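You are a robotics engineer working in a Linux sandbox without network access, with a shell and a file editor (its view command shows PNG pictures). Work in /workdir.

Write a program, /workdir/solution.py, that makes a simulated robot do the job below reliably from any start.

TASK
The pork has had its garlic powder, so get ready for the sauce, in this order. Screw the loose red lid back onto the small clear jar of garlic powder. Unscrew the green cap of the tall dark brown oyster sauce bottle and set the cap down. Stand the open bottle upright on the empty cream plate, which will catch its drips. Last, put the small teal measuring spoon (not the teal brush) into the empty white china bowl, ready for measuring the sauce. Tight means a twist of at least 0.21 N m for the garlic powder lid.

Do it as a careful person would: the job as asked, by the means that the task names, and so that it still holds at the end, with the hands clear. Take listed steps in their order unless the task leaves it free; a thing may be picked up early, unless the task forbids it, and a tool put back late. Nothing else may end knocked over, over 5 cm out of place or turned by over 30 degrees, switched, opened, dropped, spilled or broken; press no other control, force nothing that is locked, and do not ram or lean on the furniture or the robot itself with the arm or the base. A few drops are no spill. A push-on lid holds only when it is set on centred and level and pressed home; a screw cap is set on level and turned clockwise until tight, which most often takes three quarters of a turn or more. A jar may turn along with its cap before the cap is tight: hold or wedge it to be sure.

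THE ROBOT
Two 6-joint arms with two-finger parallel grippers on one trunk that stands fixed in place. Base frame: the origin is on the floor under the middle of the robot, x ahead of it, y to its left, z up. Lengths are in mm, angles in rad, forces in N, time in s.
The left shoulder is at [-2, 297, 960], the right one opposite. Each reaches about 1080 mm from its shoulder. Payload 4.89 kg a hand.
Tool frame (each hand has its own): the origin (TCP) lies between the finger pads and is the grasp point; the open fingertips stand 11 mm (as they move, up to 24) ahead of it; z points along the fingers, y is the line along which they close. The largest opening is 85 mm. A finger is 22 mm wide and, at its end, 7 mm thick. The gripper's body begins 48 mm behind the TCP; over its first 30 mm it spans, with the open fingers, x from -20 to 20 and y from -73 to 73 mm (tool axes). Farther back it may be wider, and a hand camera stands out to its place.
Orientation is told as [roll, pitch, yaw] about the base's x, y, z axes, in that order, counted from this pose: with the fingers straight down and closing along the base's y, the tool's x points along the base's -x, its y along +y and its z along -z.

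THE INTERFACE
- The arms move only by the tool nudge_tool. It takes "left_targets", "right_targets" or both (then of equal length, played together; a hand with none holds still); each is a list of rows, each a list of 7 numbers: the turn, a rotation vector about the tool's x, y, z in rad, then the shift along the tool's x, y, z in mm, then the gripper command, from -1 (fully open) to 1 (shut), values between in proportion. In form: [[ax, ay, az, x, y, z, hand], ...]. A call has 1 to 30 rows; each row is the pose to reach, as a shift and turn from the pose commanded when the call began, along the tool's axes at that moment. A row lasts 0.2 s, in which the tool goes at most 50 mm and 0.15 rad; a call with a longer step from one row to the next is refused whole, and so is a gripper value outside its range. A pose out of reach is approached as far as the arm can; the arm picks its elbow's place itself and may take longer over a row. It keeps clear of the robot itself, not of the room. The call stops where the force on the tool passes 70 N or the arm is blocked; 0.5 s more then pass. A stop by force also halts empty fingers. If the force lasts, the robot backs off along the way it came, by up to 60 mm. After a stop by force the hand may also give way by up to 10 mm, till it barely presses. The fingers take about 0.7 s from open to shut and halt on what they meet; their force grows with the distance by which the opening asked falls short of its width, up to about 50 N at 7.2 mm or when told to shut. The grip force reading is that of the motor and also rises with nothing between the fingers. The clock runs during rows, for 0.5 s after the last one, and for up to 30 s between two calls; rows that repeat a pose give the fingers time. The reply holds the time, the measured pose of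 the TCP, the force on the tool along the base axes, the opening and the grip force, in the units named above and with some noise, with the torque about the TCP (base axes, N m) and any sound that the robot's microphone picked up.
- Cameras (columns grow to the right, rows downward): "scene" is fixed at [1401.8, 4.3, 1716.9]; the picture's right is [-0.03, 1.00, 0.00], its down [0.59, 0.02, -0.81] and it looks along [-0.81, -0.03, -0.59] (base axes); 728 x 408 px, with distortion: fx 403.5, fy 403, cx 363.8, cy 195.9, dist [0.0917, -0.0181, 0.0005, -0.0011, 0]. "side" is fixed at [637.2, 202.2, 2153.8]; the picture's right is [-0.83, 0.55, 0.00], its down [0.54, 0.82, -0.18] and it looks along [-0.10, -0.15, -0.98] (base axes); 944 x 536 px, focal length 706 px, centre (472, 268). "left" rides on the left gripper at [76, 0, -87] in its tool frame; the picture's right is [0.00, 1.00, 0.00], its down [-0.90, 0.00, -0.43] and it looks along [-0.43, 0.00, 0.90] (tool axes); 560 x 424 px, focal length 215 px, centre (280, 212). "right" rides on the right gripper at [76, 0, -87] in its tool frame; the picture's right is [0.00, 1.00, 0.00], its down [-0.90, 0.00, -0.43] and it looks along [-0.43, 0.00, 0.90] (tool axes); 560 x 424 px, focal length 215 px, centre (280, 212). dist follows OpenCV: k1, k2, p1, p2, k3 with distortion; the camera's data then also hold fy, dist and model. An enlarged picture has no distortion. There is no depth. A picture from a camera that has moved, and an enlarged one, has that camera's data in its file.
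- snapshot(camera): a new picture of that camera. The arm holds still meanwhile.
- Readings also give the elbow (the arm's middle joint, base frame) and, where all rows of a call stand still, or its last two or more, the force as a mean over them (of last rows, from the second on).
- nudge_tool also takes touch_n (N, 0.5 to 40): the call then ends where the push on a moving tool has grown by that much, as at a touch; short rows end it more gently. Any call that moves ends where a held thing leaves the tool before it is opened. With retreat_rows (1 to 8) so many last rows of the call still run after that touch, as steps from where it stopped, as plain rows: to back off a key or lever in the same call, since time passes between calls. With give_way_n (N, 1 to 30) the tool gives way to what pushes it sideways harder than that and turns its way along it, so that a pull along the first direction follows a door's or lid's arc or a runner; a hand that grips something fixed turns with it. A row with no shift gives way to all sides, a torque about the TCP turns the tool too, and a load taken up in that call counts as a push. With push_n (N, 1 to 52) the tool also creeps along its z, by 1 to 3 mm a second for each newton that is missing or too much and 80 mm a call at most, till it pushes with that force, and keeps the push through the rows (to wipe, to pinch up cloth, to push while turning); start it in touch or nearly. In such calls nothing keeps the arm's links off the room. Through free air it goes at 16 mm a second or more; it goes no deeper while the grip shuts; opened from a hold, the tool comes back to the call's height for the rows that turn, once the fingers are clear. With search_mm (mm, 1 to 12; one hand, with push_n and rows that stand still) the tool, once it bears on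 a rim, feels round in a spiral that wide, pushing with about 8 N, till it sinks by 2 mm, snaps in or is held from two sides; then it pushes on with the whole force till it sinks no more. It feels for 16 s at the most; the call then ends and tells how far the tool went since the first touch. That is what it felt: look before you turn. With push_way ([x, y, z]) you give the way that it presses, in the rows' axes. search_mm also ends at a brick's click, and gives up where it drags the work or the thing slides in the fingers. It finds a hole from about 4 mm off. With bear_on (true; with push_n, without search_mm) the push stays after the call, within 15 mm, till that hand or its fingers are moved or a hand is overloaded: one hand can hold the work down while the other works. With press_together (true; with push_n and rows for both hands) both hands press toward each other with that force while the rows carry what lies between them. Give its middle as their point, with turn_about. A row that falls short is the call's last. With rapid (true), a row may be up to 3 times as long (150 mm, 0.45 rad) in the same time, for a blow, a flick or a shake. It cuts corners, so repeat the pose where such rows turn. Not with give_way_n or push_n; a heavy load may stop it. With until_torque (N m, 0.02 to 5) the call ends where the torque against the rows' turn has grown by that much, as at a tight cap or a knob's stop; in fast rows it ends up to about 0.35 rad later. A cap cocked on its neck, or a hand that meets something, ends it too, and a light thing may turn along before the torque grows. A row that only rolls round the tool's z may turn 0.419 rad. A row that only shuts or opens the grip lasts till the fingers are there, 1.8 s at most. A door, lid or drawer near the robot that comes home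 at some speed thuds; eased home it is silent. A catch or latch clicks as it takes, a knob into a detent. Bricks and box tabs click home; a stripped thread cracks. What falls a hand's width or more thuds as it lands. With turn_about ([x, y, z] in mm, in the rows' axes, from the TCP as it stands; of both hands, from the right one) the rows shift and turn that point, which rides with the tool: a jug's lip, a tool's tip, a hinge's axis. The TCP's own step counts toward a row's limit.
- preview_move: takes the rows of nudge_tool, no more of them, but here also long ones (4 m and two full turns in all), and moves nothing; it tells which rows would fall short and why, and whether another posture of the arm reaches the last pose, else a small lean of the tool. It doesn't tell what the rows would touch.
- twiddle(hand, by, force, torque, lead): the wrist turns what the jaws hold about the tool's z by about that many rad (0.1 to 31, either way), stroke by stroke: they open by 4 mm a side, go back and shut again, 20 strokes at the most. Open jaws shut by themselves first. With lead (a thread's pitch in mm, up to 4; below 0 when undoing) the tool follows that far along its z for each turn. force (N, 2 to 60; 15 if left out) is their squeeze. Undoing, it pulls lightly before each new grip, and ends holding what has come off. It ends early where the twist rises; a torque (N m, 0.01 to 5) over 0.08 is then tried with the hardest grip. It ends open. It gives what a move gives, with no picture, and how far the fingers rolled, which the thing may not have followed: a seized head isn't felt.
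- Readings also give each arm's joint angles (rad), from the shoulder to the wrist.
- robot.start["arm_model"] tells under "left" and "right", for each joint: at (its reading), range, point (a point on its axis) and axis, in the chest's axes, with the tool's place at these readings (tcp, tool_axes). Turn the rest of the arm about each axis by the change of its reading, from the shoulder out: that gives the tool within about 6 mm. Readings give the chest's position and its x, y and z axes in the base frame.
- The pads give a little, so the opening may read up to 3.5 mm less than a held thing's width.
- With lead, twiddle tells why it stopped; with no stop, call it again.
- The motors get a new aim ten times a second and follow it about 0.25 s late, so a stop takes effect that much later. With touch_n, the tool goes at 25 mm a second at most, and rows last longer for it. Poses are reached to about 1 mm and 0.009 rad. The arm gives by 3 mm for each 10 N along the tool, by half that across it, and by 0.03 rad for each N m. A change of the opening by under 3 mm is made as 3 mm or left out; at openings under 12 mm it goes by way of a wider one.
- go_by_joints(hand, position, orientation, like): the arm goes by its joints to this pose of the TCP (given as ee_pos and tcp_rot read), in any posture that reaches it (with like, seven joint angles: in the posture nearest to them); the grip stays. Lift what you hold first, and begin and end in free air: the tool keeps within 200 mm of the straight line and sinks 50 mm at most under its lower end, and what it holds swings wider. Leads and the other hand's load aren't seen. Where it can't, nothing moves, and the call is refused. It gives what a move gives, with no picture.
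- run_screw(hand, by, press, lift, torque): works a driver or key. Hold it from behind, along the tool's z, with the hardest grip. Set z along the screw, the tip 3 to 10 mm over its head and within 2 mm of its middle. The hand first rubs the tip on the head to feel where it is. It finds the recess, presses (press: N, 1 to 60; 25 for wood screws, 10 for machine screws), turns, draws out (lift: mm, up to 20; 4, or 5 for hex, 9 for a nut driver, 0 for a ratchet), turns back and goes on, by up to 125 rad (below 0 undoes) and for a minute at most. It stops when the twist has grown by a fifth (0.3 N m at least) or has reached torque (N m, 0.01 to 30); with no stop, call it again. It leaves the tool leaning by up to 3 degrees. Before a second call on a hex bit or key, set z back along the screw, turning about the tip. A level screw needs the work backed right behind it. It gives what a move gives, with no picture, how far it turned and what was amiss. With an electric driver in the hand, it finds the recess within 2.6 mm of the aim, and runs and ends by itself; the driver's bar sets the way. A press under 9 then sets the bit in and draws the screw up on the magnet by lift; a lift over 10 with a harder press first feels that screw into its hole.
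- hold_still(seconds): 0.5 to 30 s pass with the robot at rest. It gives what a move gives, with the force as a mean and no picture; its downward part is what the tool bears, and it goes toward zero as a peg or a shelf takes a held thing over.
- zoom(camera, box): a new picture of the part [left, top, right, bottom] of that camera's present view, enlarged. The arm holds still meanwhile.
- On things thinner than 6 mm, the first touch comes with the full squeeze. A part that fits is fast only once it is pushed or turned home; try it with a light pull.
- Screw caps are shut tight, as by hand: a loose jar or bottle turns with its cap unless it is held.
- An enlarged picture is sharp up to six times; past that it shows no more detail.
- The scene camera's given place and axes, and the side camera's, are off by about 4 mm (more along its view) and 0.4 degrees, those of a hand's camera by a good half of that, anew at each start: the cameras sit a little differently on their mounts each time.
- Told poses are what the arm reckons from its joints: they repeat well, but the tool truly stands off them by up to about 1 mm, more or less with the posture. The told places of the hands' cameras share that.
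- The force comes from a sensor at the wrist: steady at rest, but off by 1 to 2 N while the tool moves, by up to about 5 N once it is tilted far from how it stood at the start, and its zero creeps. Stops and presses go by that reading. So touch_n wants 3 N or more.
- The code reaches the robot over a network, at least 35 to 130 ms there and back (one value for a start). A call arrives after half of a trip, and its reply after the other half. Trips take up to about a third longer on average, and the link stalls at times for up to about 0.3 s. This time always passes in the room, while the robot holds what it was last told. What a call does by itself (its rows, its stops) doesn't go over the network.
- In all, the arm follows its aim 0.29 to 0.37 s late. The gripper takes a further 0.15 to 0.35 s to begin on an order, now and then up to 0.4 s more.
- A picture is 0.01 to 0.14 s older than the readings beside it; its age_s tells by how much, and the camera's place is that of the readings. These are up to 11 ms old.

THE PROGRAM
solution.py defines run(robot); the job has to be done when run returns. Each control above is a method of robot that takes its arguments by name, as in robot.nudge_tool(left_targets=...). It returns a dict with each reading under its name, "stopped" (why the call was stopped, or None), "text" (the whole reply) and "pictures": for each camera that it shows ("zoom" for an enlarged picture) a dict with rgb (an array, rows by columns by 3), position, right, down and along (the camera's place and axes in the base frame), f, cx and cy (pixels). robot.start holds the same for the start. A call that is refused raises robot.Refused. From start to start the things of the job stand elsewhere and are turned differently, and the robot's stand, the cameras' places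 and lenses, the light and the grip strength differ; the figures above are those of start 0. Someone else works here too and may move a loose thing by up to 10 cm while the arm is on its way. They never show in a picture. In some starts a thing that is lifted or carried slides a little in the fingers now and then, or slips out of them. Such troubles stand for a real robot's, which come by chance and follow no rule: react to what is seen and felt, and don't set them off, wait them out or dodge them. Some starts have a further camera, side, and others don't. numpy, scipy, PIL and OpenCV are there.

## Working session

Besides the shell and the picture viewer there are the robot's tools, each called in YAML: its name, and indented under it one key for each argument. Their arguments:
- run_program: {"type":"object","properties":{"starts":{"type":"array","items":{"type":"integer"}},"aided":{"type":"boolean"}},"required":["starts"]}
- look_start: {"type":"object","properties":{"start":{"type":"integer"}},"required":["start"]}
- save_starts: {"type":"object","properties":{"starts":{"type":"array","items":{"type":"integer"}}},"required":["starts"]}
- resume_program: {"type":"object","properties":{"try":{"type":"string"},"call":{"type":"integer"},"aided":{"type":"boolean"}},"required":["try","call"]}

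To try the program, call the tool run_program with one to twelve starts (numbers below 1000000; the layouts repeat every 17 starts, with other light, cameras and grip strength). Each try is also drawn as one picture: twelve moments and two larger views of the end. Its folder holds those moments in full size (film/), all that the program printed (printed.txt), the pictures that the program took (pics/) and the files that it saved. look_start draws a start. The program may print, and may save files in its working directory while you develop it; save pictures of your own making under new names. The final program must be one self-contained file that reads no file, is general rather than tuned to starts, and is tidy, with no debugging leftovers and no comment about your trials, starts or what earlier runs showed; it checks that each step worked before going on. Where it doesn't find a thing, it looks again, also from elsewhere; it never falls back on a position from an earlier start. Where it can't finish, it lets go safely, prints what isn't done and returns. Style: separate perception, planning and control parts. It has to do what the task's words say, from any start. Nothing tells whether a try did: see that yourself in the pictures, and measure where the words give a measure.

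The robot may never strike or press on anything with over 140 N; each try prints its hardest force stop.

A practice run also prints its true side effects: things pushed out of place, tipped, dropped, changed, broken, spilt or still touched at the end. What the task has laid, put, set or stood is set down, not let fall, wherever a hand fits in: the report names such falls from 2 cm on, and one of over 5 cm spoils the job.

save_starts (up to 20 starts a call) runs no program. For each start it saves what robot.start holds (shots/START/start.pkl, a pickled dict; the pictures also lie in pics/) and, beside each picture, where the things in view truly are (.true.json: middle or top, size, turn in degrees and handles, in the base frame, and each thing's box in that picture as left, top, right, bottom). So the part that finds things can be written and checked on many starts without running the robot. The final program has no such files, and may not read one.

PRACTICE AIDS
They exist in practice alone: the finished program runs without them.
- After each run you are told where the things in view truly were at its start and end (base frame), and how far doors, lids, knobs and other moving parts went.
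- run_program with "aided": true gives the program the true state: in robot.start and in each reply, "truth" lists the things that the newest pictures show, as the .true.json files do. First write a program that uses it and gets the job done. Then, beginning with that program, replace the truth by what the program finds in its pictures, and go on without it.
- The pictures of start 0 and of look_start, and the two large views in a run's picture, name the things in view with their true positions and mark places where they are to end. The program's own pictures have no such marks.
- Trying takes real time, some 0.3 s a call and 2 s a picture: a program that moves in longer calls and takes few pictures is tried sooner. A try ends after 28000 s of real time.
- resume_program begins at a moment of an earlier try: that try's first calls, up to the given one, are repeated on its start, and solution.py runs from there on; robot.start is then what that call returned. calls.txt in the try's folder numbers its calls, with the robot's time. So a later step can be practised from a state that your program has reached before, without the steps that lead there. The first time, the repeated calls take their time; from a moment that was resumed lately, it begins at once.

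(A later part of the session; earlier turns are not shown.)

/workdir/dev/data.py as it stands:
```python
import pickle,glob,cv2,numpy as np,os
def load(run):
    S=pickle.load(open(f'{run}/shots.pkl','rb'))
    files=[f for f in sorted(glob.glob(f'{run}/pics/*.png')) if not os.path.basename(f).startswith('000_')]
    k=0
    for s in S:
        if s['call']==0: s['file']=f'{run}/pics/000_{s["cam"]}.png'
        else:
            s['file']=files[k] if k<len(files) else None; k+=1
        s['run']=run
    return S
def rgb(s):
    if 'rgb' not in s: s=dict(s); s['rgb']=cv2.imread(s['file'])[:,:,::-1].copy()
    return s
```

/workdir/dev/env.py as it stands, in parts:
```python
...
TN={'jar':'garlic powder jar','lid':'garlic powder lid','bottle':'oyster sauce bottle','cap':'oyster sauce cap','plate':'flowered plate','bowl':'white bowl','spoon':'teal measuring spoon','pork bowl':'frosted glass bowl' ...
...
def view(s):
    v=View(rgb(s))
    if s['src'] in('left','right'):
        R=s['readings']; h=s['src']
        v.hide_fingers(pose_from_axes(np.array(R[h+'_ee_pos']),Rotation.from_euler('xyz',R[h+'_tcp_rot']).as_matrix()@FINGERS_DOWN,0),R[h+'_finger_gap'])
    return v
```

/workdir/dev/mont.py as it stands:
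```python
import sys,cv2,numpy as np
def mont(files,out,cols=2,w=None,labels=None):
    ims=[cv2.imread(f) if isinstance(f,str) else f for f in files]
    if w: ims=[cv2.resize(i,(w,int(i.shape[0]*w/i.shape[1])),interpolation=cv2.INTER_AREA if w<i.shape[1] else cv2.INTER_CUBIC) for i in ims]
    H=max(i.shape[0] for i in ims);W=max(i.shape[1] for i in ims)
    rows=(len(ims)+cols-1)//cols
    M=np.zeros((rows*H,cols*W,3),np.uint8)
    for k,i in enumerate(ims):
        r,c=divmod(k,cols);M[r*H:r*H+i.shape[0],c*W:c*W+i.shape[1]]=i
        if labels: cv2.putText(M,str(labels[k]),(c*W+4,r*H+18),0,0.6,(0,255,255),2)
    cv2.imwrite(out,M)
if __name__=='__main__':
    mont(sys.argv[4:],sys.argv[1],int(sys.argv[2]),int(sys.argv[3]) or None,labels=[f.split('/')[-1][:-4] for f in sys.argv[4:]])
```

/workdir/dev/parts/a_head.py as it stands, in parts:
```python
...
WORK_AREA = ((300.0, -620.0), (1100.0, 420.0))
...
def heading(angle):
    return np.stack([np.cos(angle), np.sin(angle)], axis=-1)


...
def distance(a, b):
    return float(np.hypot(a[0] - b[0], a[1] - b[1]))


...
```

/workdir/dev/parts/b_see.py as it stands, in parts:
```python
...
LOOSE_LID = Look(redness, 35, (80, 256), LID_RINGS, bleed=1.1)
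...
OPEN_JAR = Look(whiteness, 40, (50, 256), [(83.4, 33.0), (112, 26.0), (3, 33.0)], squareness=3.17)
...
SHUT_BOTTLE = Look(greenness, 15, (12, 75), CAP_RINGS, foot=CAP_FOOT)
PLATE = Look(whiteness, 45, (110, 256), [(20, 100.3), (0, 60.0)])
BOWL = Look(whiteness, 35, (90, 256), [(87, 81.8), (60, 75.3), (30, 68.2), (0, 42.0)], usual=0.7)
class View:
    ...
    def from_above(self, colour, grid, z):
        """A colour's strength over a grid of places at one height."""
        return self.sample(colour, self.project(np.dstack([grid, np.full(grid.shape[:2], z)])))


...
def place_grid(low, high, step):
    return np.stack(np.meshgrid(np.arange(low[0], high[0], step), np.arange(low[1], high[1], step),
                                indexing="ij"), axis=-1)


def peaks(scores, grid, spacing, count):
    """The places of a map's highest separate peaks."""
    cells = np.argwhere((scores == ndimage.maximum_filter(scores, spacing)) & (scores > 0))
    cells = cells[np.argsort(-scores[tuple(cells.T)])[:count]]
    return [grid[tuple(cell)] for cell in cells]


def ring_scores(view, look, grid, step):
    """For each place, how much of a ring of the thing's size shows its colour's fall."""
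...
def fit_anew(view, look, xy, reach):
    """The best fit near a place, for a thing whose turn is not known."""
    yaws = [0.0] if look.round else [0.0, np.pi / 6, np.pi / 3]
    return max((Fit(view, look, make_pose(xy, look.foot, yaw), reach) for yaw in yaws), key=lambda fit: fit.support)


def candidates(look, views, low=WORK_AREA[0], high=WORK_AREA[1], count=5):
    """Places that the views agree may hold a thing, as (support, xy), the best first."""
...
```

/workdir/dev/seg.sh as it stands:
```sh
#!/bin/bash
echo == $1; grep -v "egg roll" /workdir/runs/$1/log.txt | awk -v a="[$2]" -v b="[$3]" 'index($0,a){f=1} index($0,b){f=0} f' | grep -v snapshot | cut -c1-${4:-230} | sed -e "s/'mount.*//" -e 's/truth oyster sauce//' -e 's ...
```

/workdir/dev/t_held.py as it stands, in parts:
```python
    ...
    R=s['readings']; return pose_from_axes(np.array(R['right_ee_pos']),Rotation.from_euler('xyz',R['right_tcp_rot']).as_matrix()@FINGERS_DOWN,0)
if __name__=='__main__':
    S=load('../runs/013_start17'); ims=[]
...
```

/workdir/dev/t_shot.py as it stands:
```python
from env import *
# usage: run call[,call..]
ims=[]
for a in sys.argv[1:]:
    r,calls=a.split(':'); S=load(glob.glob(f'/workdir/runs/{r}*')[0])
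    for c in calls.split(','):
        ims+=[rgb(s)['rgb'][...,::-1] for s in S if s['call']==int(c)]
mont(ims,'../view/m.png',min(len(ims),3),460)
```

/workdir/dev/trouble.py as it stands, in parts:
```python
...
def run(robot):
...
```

```bash
cd /workdir; dev/seg.sh 024_start123 30 58 200; dev/seg.sh 024_start124 30 58 200 | grep -v "held_lid"; dev/seg.sh 024_start85 1 16 250 | grep -v " [rl] n"
```

```text
== 024_start123
  [30] t42.6 r n4 p[442.5 -74.3 1050.9] r[0.118 0.004 2.674] F[0.1 -0.4 -0.1] T[0.06 0.03 0.02] g63.5/51.6   
      lid [442.0, -75.0, 1040.0] -> [442.0, -75.0, 1027.0] {'yaw': -138.0, 'tilt': 7}
  [31] t44.4 r n6 p[442.5 -74.0 1038.5] r[0.118 0.004 2.674] F[-0.5 -0.6 1.0] T[0.09 -0.02 0.02] g63.5/51.6 {'touch_n': 4.0} row 6 : touch 
  [32] t45.7 r n2 p[443.3 -73.5 1037.9] r[0.099 0.012 2.674] F[-1.5 -0.3 21.2] T[0.36 -0.39 0.03] g63.5/51.3   
  [33] t46.6 r n1 p[443.3 -73.6 1037.9] r[0.099 0.012 2.674] F[-1.6 -0.1 21.1] T[0.32 -0.39 0.04] g63.5/52.3   
  [34] t54.7 r n27 p[441.9 -78.6 1038.0] r[0.105 -0.007 0.075] F[1.1 -0.2 20.5] T[-0.47 0.03 0.06] g63.5/51.7 {'until_torque': 0.15}  
## turn (False, 149)
  [35] t55.9 r n2 p[440.9 -79.0 1038.7] r[0.115 -0.002 0.072] F[0.5 -0.1 0.6] T[0.02 0.01 0.01] g63.5/51.5   
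      jar [443.0, -76.0, 971.0] -> [444.0, -74.0, 970.0] {'yaw': 64.0, 'tilt': 0}
      lid [442.0, -78.0, 1027.0] -> [444.0, -75.0, 1027.0] {'yaw': 74.0, 'tilt': 6}
  [36] t57.2 r n1 p[440.9 -79.0 1038.7] r[0.115 -0.002 0.072] F[0.2 0.0 -0.2] T[0.0 0.03 0.0] g77.7/0.0   
  [37] t61.9 r n20 p[441.0 -76.4 1035.8] r[0.003 0.002 2.669] F[0.0 -0.1 0.0] T[0.02 -0.01 0.01] g77.7/0.0   
      lid [444.0, -75.0, 1027.0] -> [443.0, -77.0, 1027.0] {'yaw': 74.0, 'tilt': 2}
  [38] t64.3 r n1 p[441.0 -76.2 1035.7] r[0.003 0.002 2.667] F[0.1 0.1 0.0] T[0.04 -0.02 0.01] g63.2/51.0   
  [39] t65.4 r n2 p[440.8 -75.4 1033.6] r[0.008 0.009 2.666] F[-2.6 1.2 17.9] T[-0.28 0.09 -0.04] g63.2/50.7   
  [40] t66.3 r n1 p[440.9 -75.3 1033.6] r[0.008 0.009 2.666] F[-2.9 1.5 21.1] T[-0.34 0.13 -0.06] g63.2/50.8   
  [41] t72.5 r n27 p[442.5 -76.0 1032.6] r[0.009 0.0 0.073] F[2.8 -0.5 18.5] T[0.16 0.23 0.03] g63.2/50.9 {'until_torque': 0.15}  
## turn (False, 298)
      lid [442.0, -76.0, 1023.0] -> [440.0, -77.0, 1026.0] {'yaw': -75.0, 'tilt': 2}
  [42] t74.5 r n2 p[441.2 -76.5 1034.9] r[0.0 0.0 0.073] F[0.2 0.2 -0.3] T[-0.03 0.04 0.0] g63.2/50.2   
      jar [442.0, -78.0, 973.0] -> [444.0, -78.0, 970.0] {'yaw': 55.0, 'tilt': 0}
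      lid [440.0, -77.0, 1026.0] -> [444.0, -78.0, 1023.0] {'yaw': -76.0, 'tilt': 0}
  [43] t76.8 r n1 p[441.2 -76.4 1033.9] r[0.0 0.002 0.073] F[0.2 0.2 -0.1] T[-0.02 0.04 0.01] g76.8/0.1   
  [44] t81.3 r n19 p[441.2 -76.3 1034.0] r[0.002 -0.002 2.674] F[-0.1 0.1 0.1] T[-0.02 -0.02 0.0] g76.8/0.1   
  [45] t83.5 r n1 p[441.1 -76.4 1034.2] r[0.002 -0.002 2.674] F[-0.1 0.2 0.0] T[-0.04 -0.01 0.0] g63.5/52.1   
  [46] t84.6 r n2 p[441.2 -76.3 1034.1] r[0.0 0.0 2.674] F[-2.5 -1.9 20.7] T[-0.11 0.16 0.0] g63.5/51.2   
      jar [444.0, -78.0, 970.0] -> [441.0, -79.0, 970.0] {'yaw': 49.0, 'tilt': 0}
      lid [444.0, -78.0, 1023.0] -> [441.0, -79.0, 1022.0] {'yaw': 170.0, 'tilt': 0}
  [47] t91.1 r n27 p[442.7 -76.9 1033.0] r[-0.002 -0.002 0.681] F[0.4 0.8 1.3] T[0.11 0.05 -0.03] g63.5/51.3 {'until_torque': 0.15} row 22 : the torque grew by the amount asked 
## turn (True, 412)
  [48] t92.0 r n1 p[442.1 -76.2 1033.2] r[-0.005 0.0 0.684] F[0.1 -0.5 0.0] T[0.08 0.0 0.0] g63.5/51.2   
  [49] t93.4 r n1 p[441.7 -76.5 1034.0] r[-0.005 0.0 0.684] F[-0.1 -0.5 -0.5] T[0.07 -0.02 0.0] g77.1/0.1   
  [50] t94.3 r n1 p[441.7 -76.5 1034.0] r[-0.005 0.0 0.775] F[-0.1 -0.3 -0.3] T[0.05 -0.02 0.01] g77.1/0.1   
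  [51] t96.3 r n1 p[441.8 -76.6 1034.3] r[-0.005 0.0 0.775] F[0.3 -0.5 0.0] T[0.06 0.02 0.01] g63.5/51.0   
  [52] t97.8 r n4 p[441.8 -76.6 1034.3] r[-0.005 0.0 0.775] F[0.1 -0.5 -0.1] T[0.07 0.01 0.01] g63.5/50.9   
  [53] t99.4 r n4 p[442.1 -76.5 1034.1] r[-0.005 -0.002 0.775] F[-4.6 -4.3 41.1] T[-0.12 0.42 0.01] g63.5/51.7   
  [54] t102.8 r n18 p[443.5 -76.1 1034.1] r[-0.005 -0.003 0.55] F[-0.6 -1.2 2.1] T[0.0 -0.01 0.0] g63.5/50.3 {'until_torque': 0.33} row 7 : the torque grew by the amount asked 
## turn (True, 425)
## wring (True, 425)
  [55] t103.8 r n1 p[441.2 -76.1 1034.0] r[-0.005 -0.007 0.552] F[0.7 0.1 0.1] T[-0.04 -0.04 -0.02] g63.5/51.0   
  [56] t105.1 r n1 p[441.3 -76.1 1034.0] r[-0.004 0.002 0.551] F[0.3 0.2 -0.2] T[-0.03 0.03 0.0] g77.1/0.1   
  [57] t106.4 r n3 p[440.8 -76.2 1094.0] r[-0.004 0.002 0.551] F[-0.2 0.0 -0.2] T[-0.01 -0.02 -0.01] g77.1/0.0   
== 024_start124
  [30] t43.1 r n4 p[487.8 -65.7 1050.7] r[0.07 0.005 2.55] F[-0.7 0.1 0.2] T[-0.02 -0.09 0.02] g63.9/62.4   
      lid [487.0, -66.0, 1039.0] -> [487.0, -66.0, 1036.0] {'yaw': -174.0, 'tilt': 4}
  [31] t44.4 r n6 p[487.7 -65.9 1047.8] r[0.07 0.005 2.55] F[-0.3 0.1 1.1] T[-0.03 -0.04 0.02] g63.9/62.4 {'touch_n': 4.0} row 3 : touch 
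      lid [487.0, -66.0, 1036.0] -> [487.0, -66.0, 1033.0] {'yaw': -174.0, 'tilt': 4}
  [32] t45.9 r n4 p[487.7 -65.3 1044.7] r[0.07 -0.002 2.55] F[-0.6 0.3 -0.2] T[0.03 -0.12 0.02] g63.9/62.1   
      lid [487.0, -66.0, 1033.0] -> [487.0, -65.0, 1025.0] {'yaw': -174.0, 'tilt': 4}
  [33] t47.3 r n4 p[488.1 -65.0 1037.3] r[0.07 0.0 2.55] F[-0.6 0.1 1.3] T[0.0 -0.09 0.01] g63.9/61.8 {'touch_n': 4.0} row 4 : touch 
  [34] t48.5 r n2 p[488.1 -65.1 1036.8] r[0.054 -0.002 2.552] F[-2.1 -0.6 19.6] T[0.39 -0.19 0.02] g63.9/62.1   
  [35] t49.5 r n1 p[488.1 -65.1 1036.8] r[0.054 -0.002 2.552] F[-2.6 -0.6 21.0] T[0.41 -0.18 0.03] g63.9/61.7   
      jar [487.0, -66.0, 970.0] -> [487.0, -65.0, 971.0] {'yaw': 1.0, 'tilt': 2}
  [36] t54.4 r n21 p[486.6 -68.3 1035.7] r[0.047 -0.014 0.552] F[2.0 -1.0 18.3] T[-0.71 -0.4 0.03] g63.9/62.2 {'until_torque': 0.15}  
## turn (False, 115)
      jar [487.0, -65.0, 971.0] -> [483.0, -64.0, 972.0] {'yaw': 2.0, 'tilt': 3}
  [37] t55.6 r n2 p[485.0 -67.3 1036.3] r[0.066 0.0 0.552] F[0.1 0.1 -0.6] T[-0.03 -0.05 0.01] g63.9/62.3   
      jar [483.0, -64.0, 972.0] -> [483.0, -61.0, 970.0] {'yaw': 1.0, 'tilt': 0}
      lid [485.0, -66.0, 1025.0] -> [483.0, -61.0, 1023.0] {'yaw': 71.0, 'tilt': 0}
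  [38] t56.9 r n1 p[485.6 -67.1 1036.9] r[0.068 0.0 0.552] F[0.0 0.3 0.1] T[-0.03 0.0 -0.01] g77.7/0.1   
  [39] t60.7 r n15 p[486.0 -65.9 1035.8] r[0.0 -0.003 2.546] F[-0.5 0.3 0.1] T[-0.02 -0.07 -0.01] g77.7/0.1   
      jar [483.0, -61.0, 970.0] -> [481.0, -63.0, 970.0] {'yaw': 1.0, 'tilt': 0}
      lid [483.0, -61.0, 1023.0] -> [481.0, -63.0, 1023.0] {'yaw': 71.0, 'tilt': 0}
  [40] t62.9 r n1 p[486.1 -65.9 1036.3] r[-0.002 -0.003 2.546] F[-0.6 0.2 -0.1] T[-0.02 -0.09 -0.01] g63.6/62.0   
  [41] t64.1 r n2 p[486.2 -65.9 1036.1] r[-0.002 -0.003 2.546] F[-3.2 -1.9 22.7] T[-0.13 0.19 0.0] g63.6/62.3   
      jar [482.0, -63.0, 970.0] -> [491.0, -60.0, 970.0] {'yaw': -15.0, 'tilt': 0}
      lid [482.0, -63.0, 1023.0] -> [491.0, -60.0, 1022.0] {'yaw': -43.0, 'tilt': 0}
  [42] t71.5 r n21 p[486.6 -63.1 1035.2] r[0.003 -0.009 0.555] F[-1.0 5.3 18.9] T[0.09 -0.01 0.06] g63.6/62.1 {'until_torque': 0.15}  
## turn (False, 229)
      jar [491.0, -60.0, 970.0] -> [491.0, -63.0, 970.0] {'yaw': -16.0, 'tilt': 0}
      lid [491.0, -60.0, 1022.0] -> [491.0, -63.0, 1022.0] {'yaw': -43.0, 'tilt': 0}
  [43] t72.6 r n2 p[486.3 -65.4 1035.2] r[0.0 -0.002 0.551] F[-0.4 0.9 0.3] T[0.01 -0.15 0.01] g63.6/62.5   
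  [44] t74.0 r n1 p[486.3 -65.5 1035.4] r[0.0 -0.002 0.551] F[-0.6 0.2 -0.2] T[-0.02 -0.08 0.0] g76.8/0.1   
  [45] t77.7 r n15 p[486.3 -65.3 1035.5] r[0.002 -0.002 2.544] F[-0.2 0.3 0.0] T[-0.03 -0.02 -0.01] g76.8/0.1   
      jar [491.0, -63.0, 970.0] -> [488.0, -67.0, 970.0] {'yaw': -14.0, 'tilt': 0}
      lid [491.0, -63.0, 1022.0] -> [488.0, -67.0, 1022.0] {'yaw': -42.0, 'tilt': 0}
  [46] t80.0 r n1 p[486.2 -65.4 1036.2] r[-0.002 -0.002 2.545] F[-0.4 -0.1 -0.2] T[0.0 -0.05 -0.01] g63.6/62.5   
  [47] t81.1 r n2 p[486.2 -65.3 1036.1] r[-0.004 -0.002 2.545] F[-3.1 -2.1 21.9] T[-0.09 0.15 -0.02] g63.6/62.6   
  [48] t84.0 r n21 p[487.7 -65.3 1035.6] r[-0.005 -0.002 1.649] F[-1.0 0.3 1.2] T[-0.05 -0.04 -0.03] g63.6/62.0 {'until_torque': 0.15} row 11 : the torque grew by the amount asked 
## turn (True, 281)
  [49] t84.9 r n1 p[486.4 -65.6 1035.6] r[-0.002 -0.002 1.651] F[0.0 0.1 0.0] T[0.04 -0.11 0.0] g63.6/62.0   
  [50] t86.5 r n1 p[486.3 -65.6 1035.6] r[0.0 -0.002 1.651] F[-0.4 -0.2 0.0] T[0.03 -0.06 -0.01] g77.1/0.1   
  [51] t87.5 r n1 p[486.3 -65.6 1035.6] r[0.0 -0.002 1.651] F[-0.6 -0.2 0.1] T[0.05 -0.08 -0.01] g77.1/0.1   
  [52] t89.7 r n1 p[486.2 -65.6 1035.9] r[-0.002 -0.002 1.651] F[-0.4 -0.1 0.2] T[0.01 -0.05 0.0] g63.6/61.8   
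  [53] t91.3 r n4 p[486.2 -65.6 1035.9] r[-0.002 -0.002 1.651] F[-0.5 -0.1 0.2] T[0.02 -0.07 0.0] g63.6/61.9   
  [54] t92.8 r n4 p[486.3 -65.4 1035.7] r[-0.002 0.0 1.651] F[-5.0 -3.5 40.7] T[-0.17 0.34 -0.01] g63.6/62.4   
  [55] t95.9 r n18 p[487.5 -65.3 1035.9] r[-0.002 -0.001 1.469] F[-0.8 -0.8 1.8] T[0.02 -0.01 -0.01] g63.6/61.6 {'until_torque': 0.33} row 6 : the torque grew by the amount asked 
## turn (True, 291)
## wring (True, 291)
  [56] t96.8 r n1 p[486.6 -65.3 1036.0] r[-0.005 -0.002 1.471] F[1.0 1.1 2.4] T[-0.05 -0.07 -0.01] g63.6/61.7   
  [57] t98.2 r n1 p[486.2 -65.6 1035.6] r[0.002 0.002 1.472] F[0.0 0.0 0.6] T[0.01 0.01 0.0] g77.1/0.0   
== 024_start85
## survey {'lid': [1.0, 3.0], 'bottle': [-1.0, 5.0], 'plate': [-3.0, 5.0], 'bowl': [-1.0, 4.0], 'pork bowl': [0.0, -1.0], 'jar': [196.0, -183.0]}
  [15] zoom right measure lid
## measure ('lid', ([659.19,  -9.64, 914.  ,   0.  ,   0.  ,  -0.  ]), 'sup', 1.05, 'truth', ([660., -10., 922.]), 
```

```bash
cd /workdir/dev; cat env.py; cat t_coarse.py | head -40; grep -n "snapshot" ../runs/024_start85/log.txt | head -12; grep -n "snapshot" ../runs/022_start85/log.txt | head -8
```

```text
import sys,glob,time,pickle,json; sys.path.insert(0,'/workdir/dev')
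from data import *
from mont import mont
exec(''.join(open(f).read() for f in sorted(glob.glob('/workdir/dev/parts/*.py'))))
TN={'jar':'garlic powder jar','lid':'garlic powder lid','bottle':'oyster sauce bottle','cap':'oyster sauce cap','plate':'flowered plate','bowl':'white bowl','spoon':'teal measuring spoon','pork bowl':'frosted glass bowl','brush':'teal pastry brush','cup':'brush cup'}
RUNS=sorted(glob.glob('/workdir/runs/012_*'))
np.set_printoptions(precision=2,suppress=True,linewidth=170)
def draw(fit):
    im=np.ascontiguousarray(fit.trace.view.rgb[...,::-1].astype(np.uint8)); t=fit.trace
    for p,e,f in zip(t.view.project(placed(t.points,fit.pose)),t.edges,t.found):
        cv2.circle(im,tuple(int(c*16) for c in p),16,(255,0,0),-1,shift=4)
        if f: cv2.circle(im,tuple(int(c*16) for c in e),16,(0,255,255),-1,shift=4)
    return im

def view(s):
    v=View(rgb(s))
    if s['src'] in('left','right'):
        R=s['readings']; h=s['src']
        v.hide_fingers(pose_from_axes(np.array(R[h+'_ee_pos']),Rotation.from_euler('xyz',R[h+'_tcp_rot']).as_matrix()@FINGERS_DOWN,0),R[h+'_finger_gap'])
    return v
from env import *
for r in RUNS:
    S=load(r); T=S[-1]['truth']
    V=[view(s) for s in S if (s['tag'] in('survey','park')) or (s['tag']=='start' and s['cam'] in('left','right'))]
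    t=time.time(); out=[]
    for k,look in {"lid": LOOSE_LID, "bottle": SHUT_BOTTLE, "jar": OPEN_JAR, "plate": PLATE, "bowl": BOWL}.items():
        c=candidates(look,V); tr=np.array(T[TN[k]]['centre'][:2])
        out.append(k+' '+' '.join(f'{s:.2f}@{distance(p,tr):.0f}' for s,p in c[:3]))
    print(r[-2:],' | '.join(out),f'{time.time()-t:.1f}s')
1:  [1] snapshot right 
6:  [6] snapshot right survey 
7:  [7] snapshot scene survey 
8:  [8] snapshot side survey 
11:  [11] snapshot right survey 
12:  [12] snapshot scene survey 
13:  [13] snapshot side survey 
27:  [23] snapshot right watch 
28:  [24] snapshot scene watch 
29:  [25] snapshot side watch 
50:  [35] snapshot scene set_down 
1:  [1] snapshot right 
4:  [4] snapshot right survey 
5:  [5] snapshot scene survey 
6:  [6] snapshot side survey 
19:  [15] snapshot right watch 
20:  [16] snapshot scene watch 
21:  [17] snapshot side watch 
84:  [62] snapshot right watch 
```

```bash
cd /workdir/dev; cat > t_c85.py <<'EOF'
from env import *
for r,groups in (('022_start85',[(0,4,5,6)]),('024_start85',[(0,6,7,8),(0,6,7,8,11,12,13),(23,24,25)])):
    S=load('/workdir/runs/'+r); T=S[-1]['truth']
    for g in groups:
        ss=[s for s in S if s['call'] in g and not (s['call']==0 and s['cam'] in('scene','side'))]
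        V=[view(s) for s in ss]; tr=np.array(T[TN['jar']]['centre'][:2])
        print(r,g,[(round(s,2),p.round()) for s,p in candidates(OPEN_JAR,V)])
        print('   at truth',[(s['src'],round(fit_anew(v,OPEN_JAR,tr,12.).support,2)) for s,v in zip(ss,V)])
        grid=place_grid(np.subtract(WORK_AREA[0],45),np.add(WORK_AREA[1],45),4.)
        sc=sum(ring_scores(v,OPEN_JAR,grid,4.)**2 for v in V)*np.all((grid>=WORK_AREA[0])&(grid<=WORK_AREA[1]),axis=-1)
        print('   peaks',[(p.round().tolist(),round(sc[np.all(grid==p,axis=-1)][0],2)) for p in peaks(sc,grid,9,14)])
EOF
python3 t_c85.py; python3 t_shot.py 024_start85:6,7,8,11
```

```text
022_start85 (0, 4, 5, 6) [(np.float64(3.51), array([483., -64.])), (np.float64(0.33), array([ 682., -247.])), (np.float64(0.28), array([781.,  -5.])), (np.float64(0.12), array([ 845., -552.]))]
   at truth [('right', np.float64(0.9)), ('left', np.float64(0.46)), ('right', np.float64(1.1)), ('scene', np.float64(0.7)), ('side', np.float64(0.89))]
   peaks [([839.0, -541.0], np.float64(1.22)), ([775.0, 31.0], np.float64(1.18)), ([675.0, -241.0], np.float64(1.15)), ([771.0, 3.0], np.float64(1.13)), ([483.0, -65.0], np.float64(1.11)), ([655.0, -229.0], np.float64(1.11)), ([507.0, -9.0], np.float64(1.1)), ([927.0, 11.0], np.float64(1.1)), ([587.0, -265.0], np.float64(1.08)), ([899.0, -593.0], np.float64(1.03)), ([611.0, -269.0], np.float64(1.02)), ([723.0, -349.0], np.float64(1.01)), ([519.0, -349.0], np.float64(0.99)), ([875.0, -569.0], np.float64(0.98))]
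024_start85 (0, 6, 7, 8) [(np.float64(0.4), array([ 681., -249.])), (np.float64(0.39), array([ 654., -238.])), (np.float64(0.26), array([781.,  -7.]))]
   at truth [('right', np.float64(0.9)), ('left', np.float64(0.46)), ('right', np.float64(1.11)), ('scene', np.float64(0.7)), ('side', np.float64(0.9))]
   peaks [([843.0, -545.0], np.float64(1.22)), ([775.0, 31.0], np.float64(1.18)), ([675.0, -241.0], np.float64(1.14)), ([771.0, -1.0], np.float64(1.11)), ([655.0, -229.0], np.float64(1.1)), ([483.0, -65.0], np.float64(1.1)), ([927.0, 11.0], np.float64(1.09)), ([507.0, -9.0], np.float64(1.09)), ([587.0, -265.0], np.float64(1.06)), ([899.0, -593.0], np.float64(1.03)), ([723.0, -349.0], np.float64(1.02)), ([519.0, -349.0], np.float64(0.98)), ([611.0, -269.0], np.float64(0.98)), ([607.0, -229.0], np.float64(0.97))]
024_start85 (0, 6, 7, 8, 11, 12, 13) [(np.float64(0.66), array([ 681., -248.])), (np.float64(0.56), array([781.,  -3.])), (np.float64(0.54), array([ 719., -337.])), (np.float64(0.28), array([513., -19.]))]
   at truth [('right', np.float64(0.9)), ('left', np.float64(0.46)), ('right', np.float64(1.11)), ('scene', np.float64(0.7)), ('side', np.float64(0.9)), ('right', np.float64(0.94)), ('scene', np.float64(0.73)), ('side', np.float64(0.88))]
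   peaks [([775.0, 35.0], np.float64(2.03)), ([771.0, 3.0], np.float64(1.99)), ([723.0, -345.0], np.float64(1.89)), ([507.0, -9.0], np.float64(1.87)), ([675.0, -241.0], np.float64(1.85)), ([487.0, -65.0], np.float64(1.83)), ([655.0, -229.0], np.float64(1.78)), ([583.0, -257.0], np.float64(1.66)), ([847.0, -545.0], np.float64(1.65)), ([615.0, -273.0], np.float64(1.57)), ([927.0, 11.0], np.float64(1.57)), ([703.0, -421.0], np.float64(1.52)), ([675.0, -437.0], np.float64(1.51)), ([603.0, -229.0], np.float64(1.47))]
024_start85 (23, 24, 25) [(np.float64(0.12), array([ 718., -333.]))]
   at truth [('right', np.float64(0.0)), ('scene', np.float64(0.74)), ('side', np.float64(0.88))]
   peaks [([611.0, 219.0], np.float64(0.79)), ([723.0, -345.0], np.float64(0.76)), ([775.0, 39.0], np.float64(0.69)), ([511.0, -17.0], np.float64(0.64)), ([591.0, -201.0], np.float64(0.61)), ([611.0, -201.0], np.float64(0.61)), ([639.0, -317.0], np.float64(0.57)), ([675.0, -241.0], np.float64(0.57)), ([675.0, -65.0], np.float64(0.56)), ([715.0, 175.0], np.float64(0.56)), ([527.0, -141.0], np.float64(0.55)), ([655.0, -233.0], np.float64(0.53)), ([995.0, -117.0], np.float64(0.53)), ([679.0, -437.0], np.float64(0.53))]
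```

View /workdir/view/m.png

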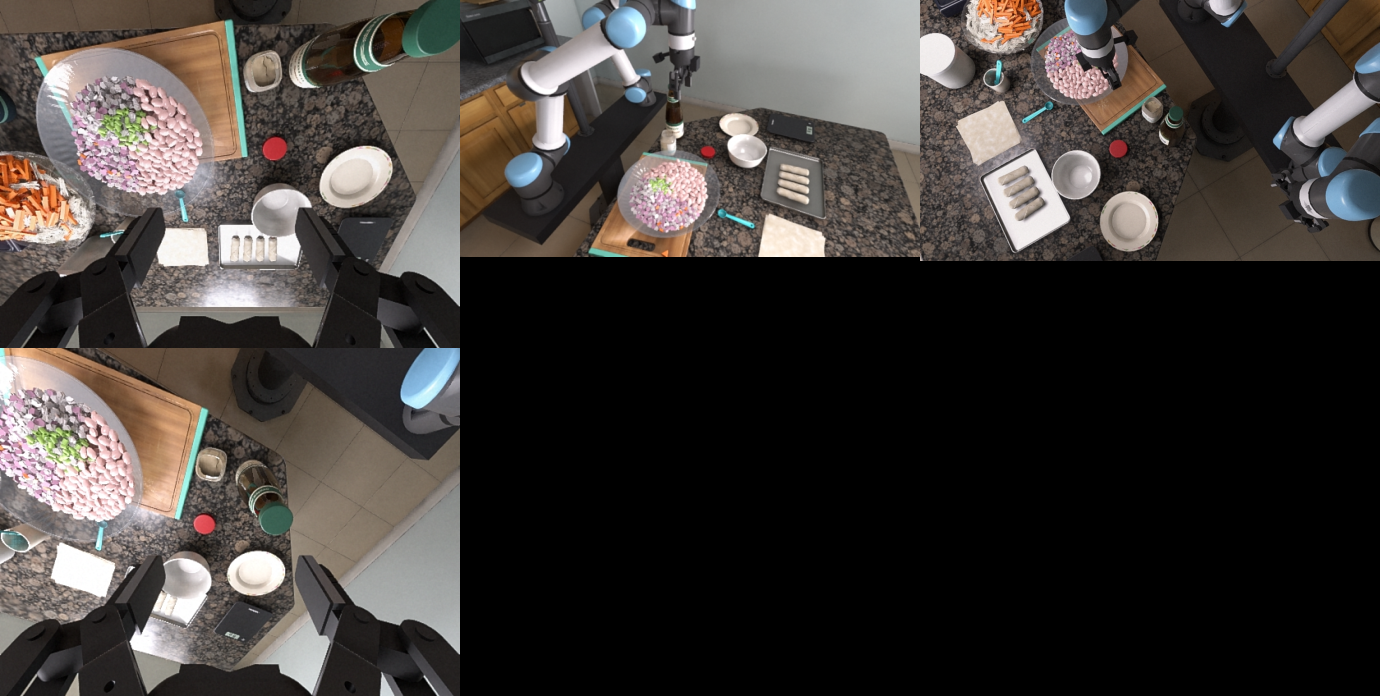

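```bash
cd /workdir/dev; cat data.py; nproc; cat > t_rank.py <<'EOF'
from env import *
from multiprocessing import Pool
LOOKS={"lid": LOOSE_LID, "bottle": SHUT_BOTTLE, "jar": OPEN_JAR, "plate": PLATE, "bowl": BOWL}
def rs(view, look, grid, step, lo=0., blur=0., gaps=(-7,9), gain=1.):
    colour = view.from_above(look.colour, grid, look.foot + look.top)
    if blur: colour=ndimage.gaussian_filter(colour,blur,truncate=2)
    fitting = (colour > look.inside[0]) & (colour < look.inside[1])
    scores = np.zeros(colour.shape)
    for direction in heading(np.arange(20) * np.pi / 10):
        inner, outer = (tuple(np.round(-direction * (look.radius + gap) / step).astype(int)) for gap in gaps)
        fall = np.roll(colour, inner, (0, 1)) - np.roll(colour, outer, (0, 1))
        scores += np.roll(fitting, inner, (0, 1)) * np.clip(np.nan_to_num(fall) / look.contrast/gain, lo, 1.0) / 20
    return np.maximum(ndimage.gaussian_filter(scores, 1.0),0)
VAR={'base':{},'signed':dict(lo=-1),'signed blur':dict(lo=-1,blur=1.),'s gain2':dict(lo=-1,gain=2.),'s blur gain2':dict(lo=-1,blur=1.,gain=2.),'s-2 g2':dict(lo=-2,gain=2.)}
def groups(r):
    S=load(r); out=[]
    sv=[s for s in S if s['tag']=='survey'][:3]; c0=sv[0]['call']
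    sv=[s for s in S if s['tag']=='survey' and s['call']<c0+3]
    T=next((s['truth'] for s in S[::-1] if s['tag']=='survey' or s['tag'].startswith('measure lid')),None)
    out.append(('survey',[s for s in S if s['tag']=='start' and s['cam'] in('left','right')]+sv,T))
    out.append(('search',sv,T))
    return out
def job(r):
    res=[]
    for kind,ss,T in groups(r):
        V=[view(s) for s in ss]
        for k,look in LOOKS.items():
            if TN[k] not in T: continue
            tr=np.array(T[TN[k]]['centre'][:2]); m=look.radius+12
            grid=place_grid(np.subtract(WORK_AREA[0],m),np.add(WORK_AREA[1],m),4.); ins=np.all((grid>=WORK_AREA[0])&(grid<=WORK_AREA[1]),axis=-1)
            for vn,kw in VAR.items():
                P=peaks(sum(rs(v,look,grid,4.,**kw)**2 for v in V)*ins,grid,9,60)
                res.append((kind,k,vn,r[-8:],next((i+1 for i,p in enumerate(P) if distance(p,tr)<14),99)))
    return res
if __name__=='__main__':
    R=[r for p in('018','020','021','022','024') for r in sorted(glob.glob(f'/workdir/runs/{p}_*'))]
    res=sum(Pool(4).map(job,R),[])
    for kind in('survey','search'):
        for k in LOOKS:
            for vn in VAR:
                x=sorted([(e[4],e[3]) for e in res if e[:3]==(kind,k,vn)])[::-1]
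                print(kind,k,f'{vn:14s}',len(x),[a for a,_ in x[:12]],x[0][1])
EOF
time python3 t_rank.py
```

```text
import pickle,glob,cv2,numpy as np,os
def load(run):
    S=pickle.load(open(f'{run}/shots.pkl','rb'))
    files=[f for f in sorted(glob.glob(f'{run}/pics/*.png')) if not os.path.basename(f).startswith('000_')]
    k=0
    for s in S:
        if s['call']==0: s['file']=f'{run}/pics/000_{s["cam"]}.png'
        else:
            s['file']=files[k] if k<len(files) else None; k+=1
        s['run']=run
    return S
def rgb(s):
    if 'rgb' not in s: s=dict(s); s['rgb']=cv2.imread(s['file'])[:,:,::-1].copy()
    return s
2multiprocessing.pool.RemoteTraceback: 
"""
Traceback (most recent call last):
  File "/workdir/dev/t_rank.py", line 25, in job
    for kind,ss,T in groups(r):
                     ~~~~~~^^^
  File "/workdir/dev/t_rank.py", line 17, in groups
    sv=[s for s in S if s['tag']=='survey'][:3]; c0=sv[0]['call']
                                                    ~~^^^
IndexError: list index out of range
"""

The above exception was the direct cause of the following exception:

Traceback (most recent call last):
  File "/workdir/dev/t_rank.py", line 37, in <module>
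    res=sum(Pool(4).map(job,R),[])
            ~~~~~~~~~~~^^^^^^^
IndexError: list index out of range

real	0m0.630s
user	0m0.761s
sys	0m0.097s
```

```bash
cd /workdir/dev; python3 - <<'EOF'
from env import *
for r in ('018_start27','020_start51','019_start100'):
    S=load('/workdir/runs/'+r); print([(s['call'],s['tag'],s['cam']) for s in S[:12]])
EOF
```

```text
[(0, 'start', 'scene'), (0, 'start', 'right'), (0, 'start', 'left'), (0, 'start', 'side'), (1, '', 'right'), (4, 'survey ', 'right'), (5, 'survey ', 'scene'), (6, 'survey ', 'side'), (8, 'measure lid', 'zoom'), (11, 'measure lid', 'zoom'), (14, 'measure lid', 'zoom'), (15, 'watch ', 'right')]
[(0, 'start', 'scene'), (0, 'start', 'right'), (0, 'start', 'left'), (0, 'start', 'side'), (1, '', 'right'), (4, 'survey ', 'right'), (5, 'survey ', 'scene'), (6, 'survey ', 'side'), (8, 'measure lid', 'zoom'), (11, 'measure lid', 'zoom'), (14, 'measure lid', 'zoom'), (15, 'watch ', 'right')]
[(0, 'start', 'scene'), (0, 'start', 'right'), (0, 'start', 'left'), (0, 'start', 'side'), (1, '', 'right'), (4, 'survey ', 'right'), (5, 'survey ', 'scene'), (6, 'survey ', 'side'), (8, 'measure lid', 'zoom'), (11, 'measure lid', 'zoom'), (14, 'measure lid', 'zoom'), (15, 'watch ', 'right')]
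```

```bash
cd /workdir/dev; cat >> env.py <<'EOF'

def layout_truth(run):
    n=int(run.split('start')[1])%17; U={}
    for f in glob.glob(f'/workdir/shots/{n}/pics/*.true.json'):
        for x in json.load(open(f))['things']: U[x['name']]=x
    return U
EOF
sed -i "s/s\['tag'\]=='survey'/s['tag']=='survey '/g; s/    T=next.*/    T=layout_truth(r)/; s/('018','020'/('018','019','020'/; s/Pool(4)/Pool(2)/" t_rank.py; time python3 t_rank.py
```

```text
Traceback (most recent call last):
  File "/workdir/dev/t_rank.py", line 42, in <module>
    print(kind,k,f'{vn:14s}',len(x),[a for a,_ in x[:12]],x[0][1])
                                                          ~^^^
IndexError: list index out of range

real	2m2.843s
user	3m43.788s
sys	0m2.194s
```

```bash
cd /workdir/dev; sed -i "s/                print(kind,k/                if x: print(kind,k/" t_rank.py; time python3 t_rank.py
```

```text
survey bottle base           66 [2, 1, 1, 1, 1, 1, 1, 1, 1, 1, 1, 1] start103
survey bottle signed         66 [2, 1, 1, 1, 1, 1, 1, 1, 1, 1, 1, 1] start103
survey bottle signed blur    66 [2, 1, 1, 1, 1, 1, 1, 1, 1, 1, 1, 1] start103
survey bottle s gain2        66 [2, 1, 1, 1, 1, 1, 1, 1, 1, 1, 1, 1] start103
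survey bottle s blur gain2   66 [2, 1, 1, 1, 1, 1, 1, 1, 1, 1, 1, 1] start103
survey bottle s-2 g2         66 [2, 1, 1, 1, 1, 1, 1, 1, 1, 1, 1, 1] start103
survey jar base           66 [6, 6, 5, 3, 1, 1, 1, 1, 1, 1, 1, 1] start102
survey jar signed         66 [18, 17, 16, 10, 8, 8, 6, 6, 5, 5, 4, 3] _start85
survey jar signed blur    66 [11, 10, 7, 6, 6, 4, 4, 4, 4, 3, 3, 3] _start85
survey jar s gain2        66 [99, 8, 7, 7, 6, 6, 6, 5, 4, 4, 3, 3] _start94
survey jar s blur gain2   66 [99, 7, 7, 6, 6, 5, 4, 4, 4, 4, 3, 3] _start94
survey jar s-2 g2         66 [99, 8, 8, 7, 6, 6, 6, 5, 4, 4, 3, 3] _start94
survey plate base           66 [1, 1, 1, 1, 1, 1, 1, 1, 1, 1, 1, 1] start124
survey plate signed         66 [1, 1, 1, 1, 1, 1, 1, 1, 1, 1, 1, 1] start124
survey plate signed blur    66 [1, 1, 1, 1, 1, 1, 1, 1, 1, 1, 1, 1] start124
survey plate s gain2        66 [1, 1, 1, 1, 1, 1, 1, 1, 1, 1, 1, 1] start124
survey plate s blur gain2   66 [1, 1, 1, 1, 1, 1, 1, 1, 1, 1, 1, 1] start124
survey plate s-2 g2         66 [1, 1, 1, 1, 1, 1, 1, 1, 1, 1, 1, 1] start124
survey bowl base           66 [1, 1, 1, 1, 1, 1, 1, 1, 1, 1, 1, 1] start124
survey bowl signed         66 [6, 6, 3, 3, 3, 3, 2, 2, 2, 2, 2, 2] _start85
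survey bowl signed blur    66 [6, 6, 3, 3, 3, 3, 3, 2, 2, 2, 2, 1] _start85
survey bowl s gain2        66 [3, 3, 3, 2, 2, 2, 1, 1, 1, 1, 1, 1] _start85
survey bowl s blur gain2   66 [3, 3, 3, 3, 2, 1, 1, 1, 1, 1, 1, 1] start108
survey bowl s-2 g2         66 [4, 3, 3, 3, 2, 2, 2, 1, 1, 1, 1, 1] _start85
search bottle base           66 [99, 1, 1, 1, 1, 1, 1, 1, 1, 1, 1, 1] start103
search bottle signed         66 [99, 1, 1, 1, 1, 1, 1, 1, 1, 1, 1, 1] start103
search bottle signed blur    66 [99, 1, 1, 1, 1, 1, 1, 1, 1, 1, 1, 1] start103
search bottle s gain2        66 [99, 2, 1, 1, 1, 1, 1, 1, 1, 1, 1, 1] start103
search bottle s blur gain2   66 [99, 2, 2, 1, 1, 1, 1, 1, 1, 1, 1, 1] start103
search bottle s-2 g2         66 [99, 2, 1, 1, 1, 1, 1, 1, 1, 1, 1, 1] start103
search jar base           66 [99, 7, 6, 5, 3, 3, 2, 2, 1, 1, 1, 1] _start94
search jar signed         66 [99, 99, 14, 14, 11, 9, 7, 7, 6, 4, 4, 4] _start94
search jar signed blur    66 [99, 99, 9, 8, 7, 7, 7, 5, 5, 4, 3, 3] _start94
search jar s gain2        66 [99, 99, 8, 8, 5, 4, 4, 4, 4, 4, 2, 2] _start94
search jar s blur gain2   66 [99, 99, 99, 99, 7, 6, 5, 5, 4, 4, 4, 4] start123
search jar s-2 g2         66 [99, 99, 9, 8, 5, 5, 5, 4, 4, 4, 2, 2] _start94
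search plate base           66 [1, 1, 1, 1, 1, 1, 1, 1, 1, 1, 1, 1] start124
search plate signed         66 [1, 1, 1, 1, 1, 1, 1, 1, 1, 1, 1, 1] start124
search plate signed blur    66 [1, 1, 1, 1, 1, 1, 1, 1, 1, 1, 1, 1] start124
search plate s gain2        66 [1, 1, 1, 1, 1, 1, 1, 1, 1, 1, 1, 1] start124
search plate s blur gain2   66 [1, 1, 1, 1, 1, 1, 1, 1, 1, 1, 1, 1] start124
search plate s-2 g2         66 [1, 1, 1, 1, 1, 1, 1, 1, 1, 1, 1, 1] start124
search bowl base           66 [1, 1, 1, 1, 1, 1, 1, 1, 1, 1, 1, 1] start124
search bowl signed         66 [4, 4, 2, 2, 2, 2, 2, 2, 2, 2, 2, 2] _start85
search bowl signed blur    66 [5, 5, 2, 2, 2, 2, 2, 2, 2, 2, 2, 2] _start85
search bowl s gain2        66 [3, 3, 2, 2, 2, 2, 2, 2, 2, 1, 1, 1] _start85
search bowl s blur gain2   66 [3, 3, 2, 2, 2, 2, 2, 2, 2, 2, 2, 2] _start85
search bowl s-2 g2         66 [3, 3, 2, 2, 2, 2, 2, 2, 2, 2, 2, 2] _start85
real	2m4.054s
user	3m42.575s
sys	0m1.793s
```

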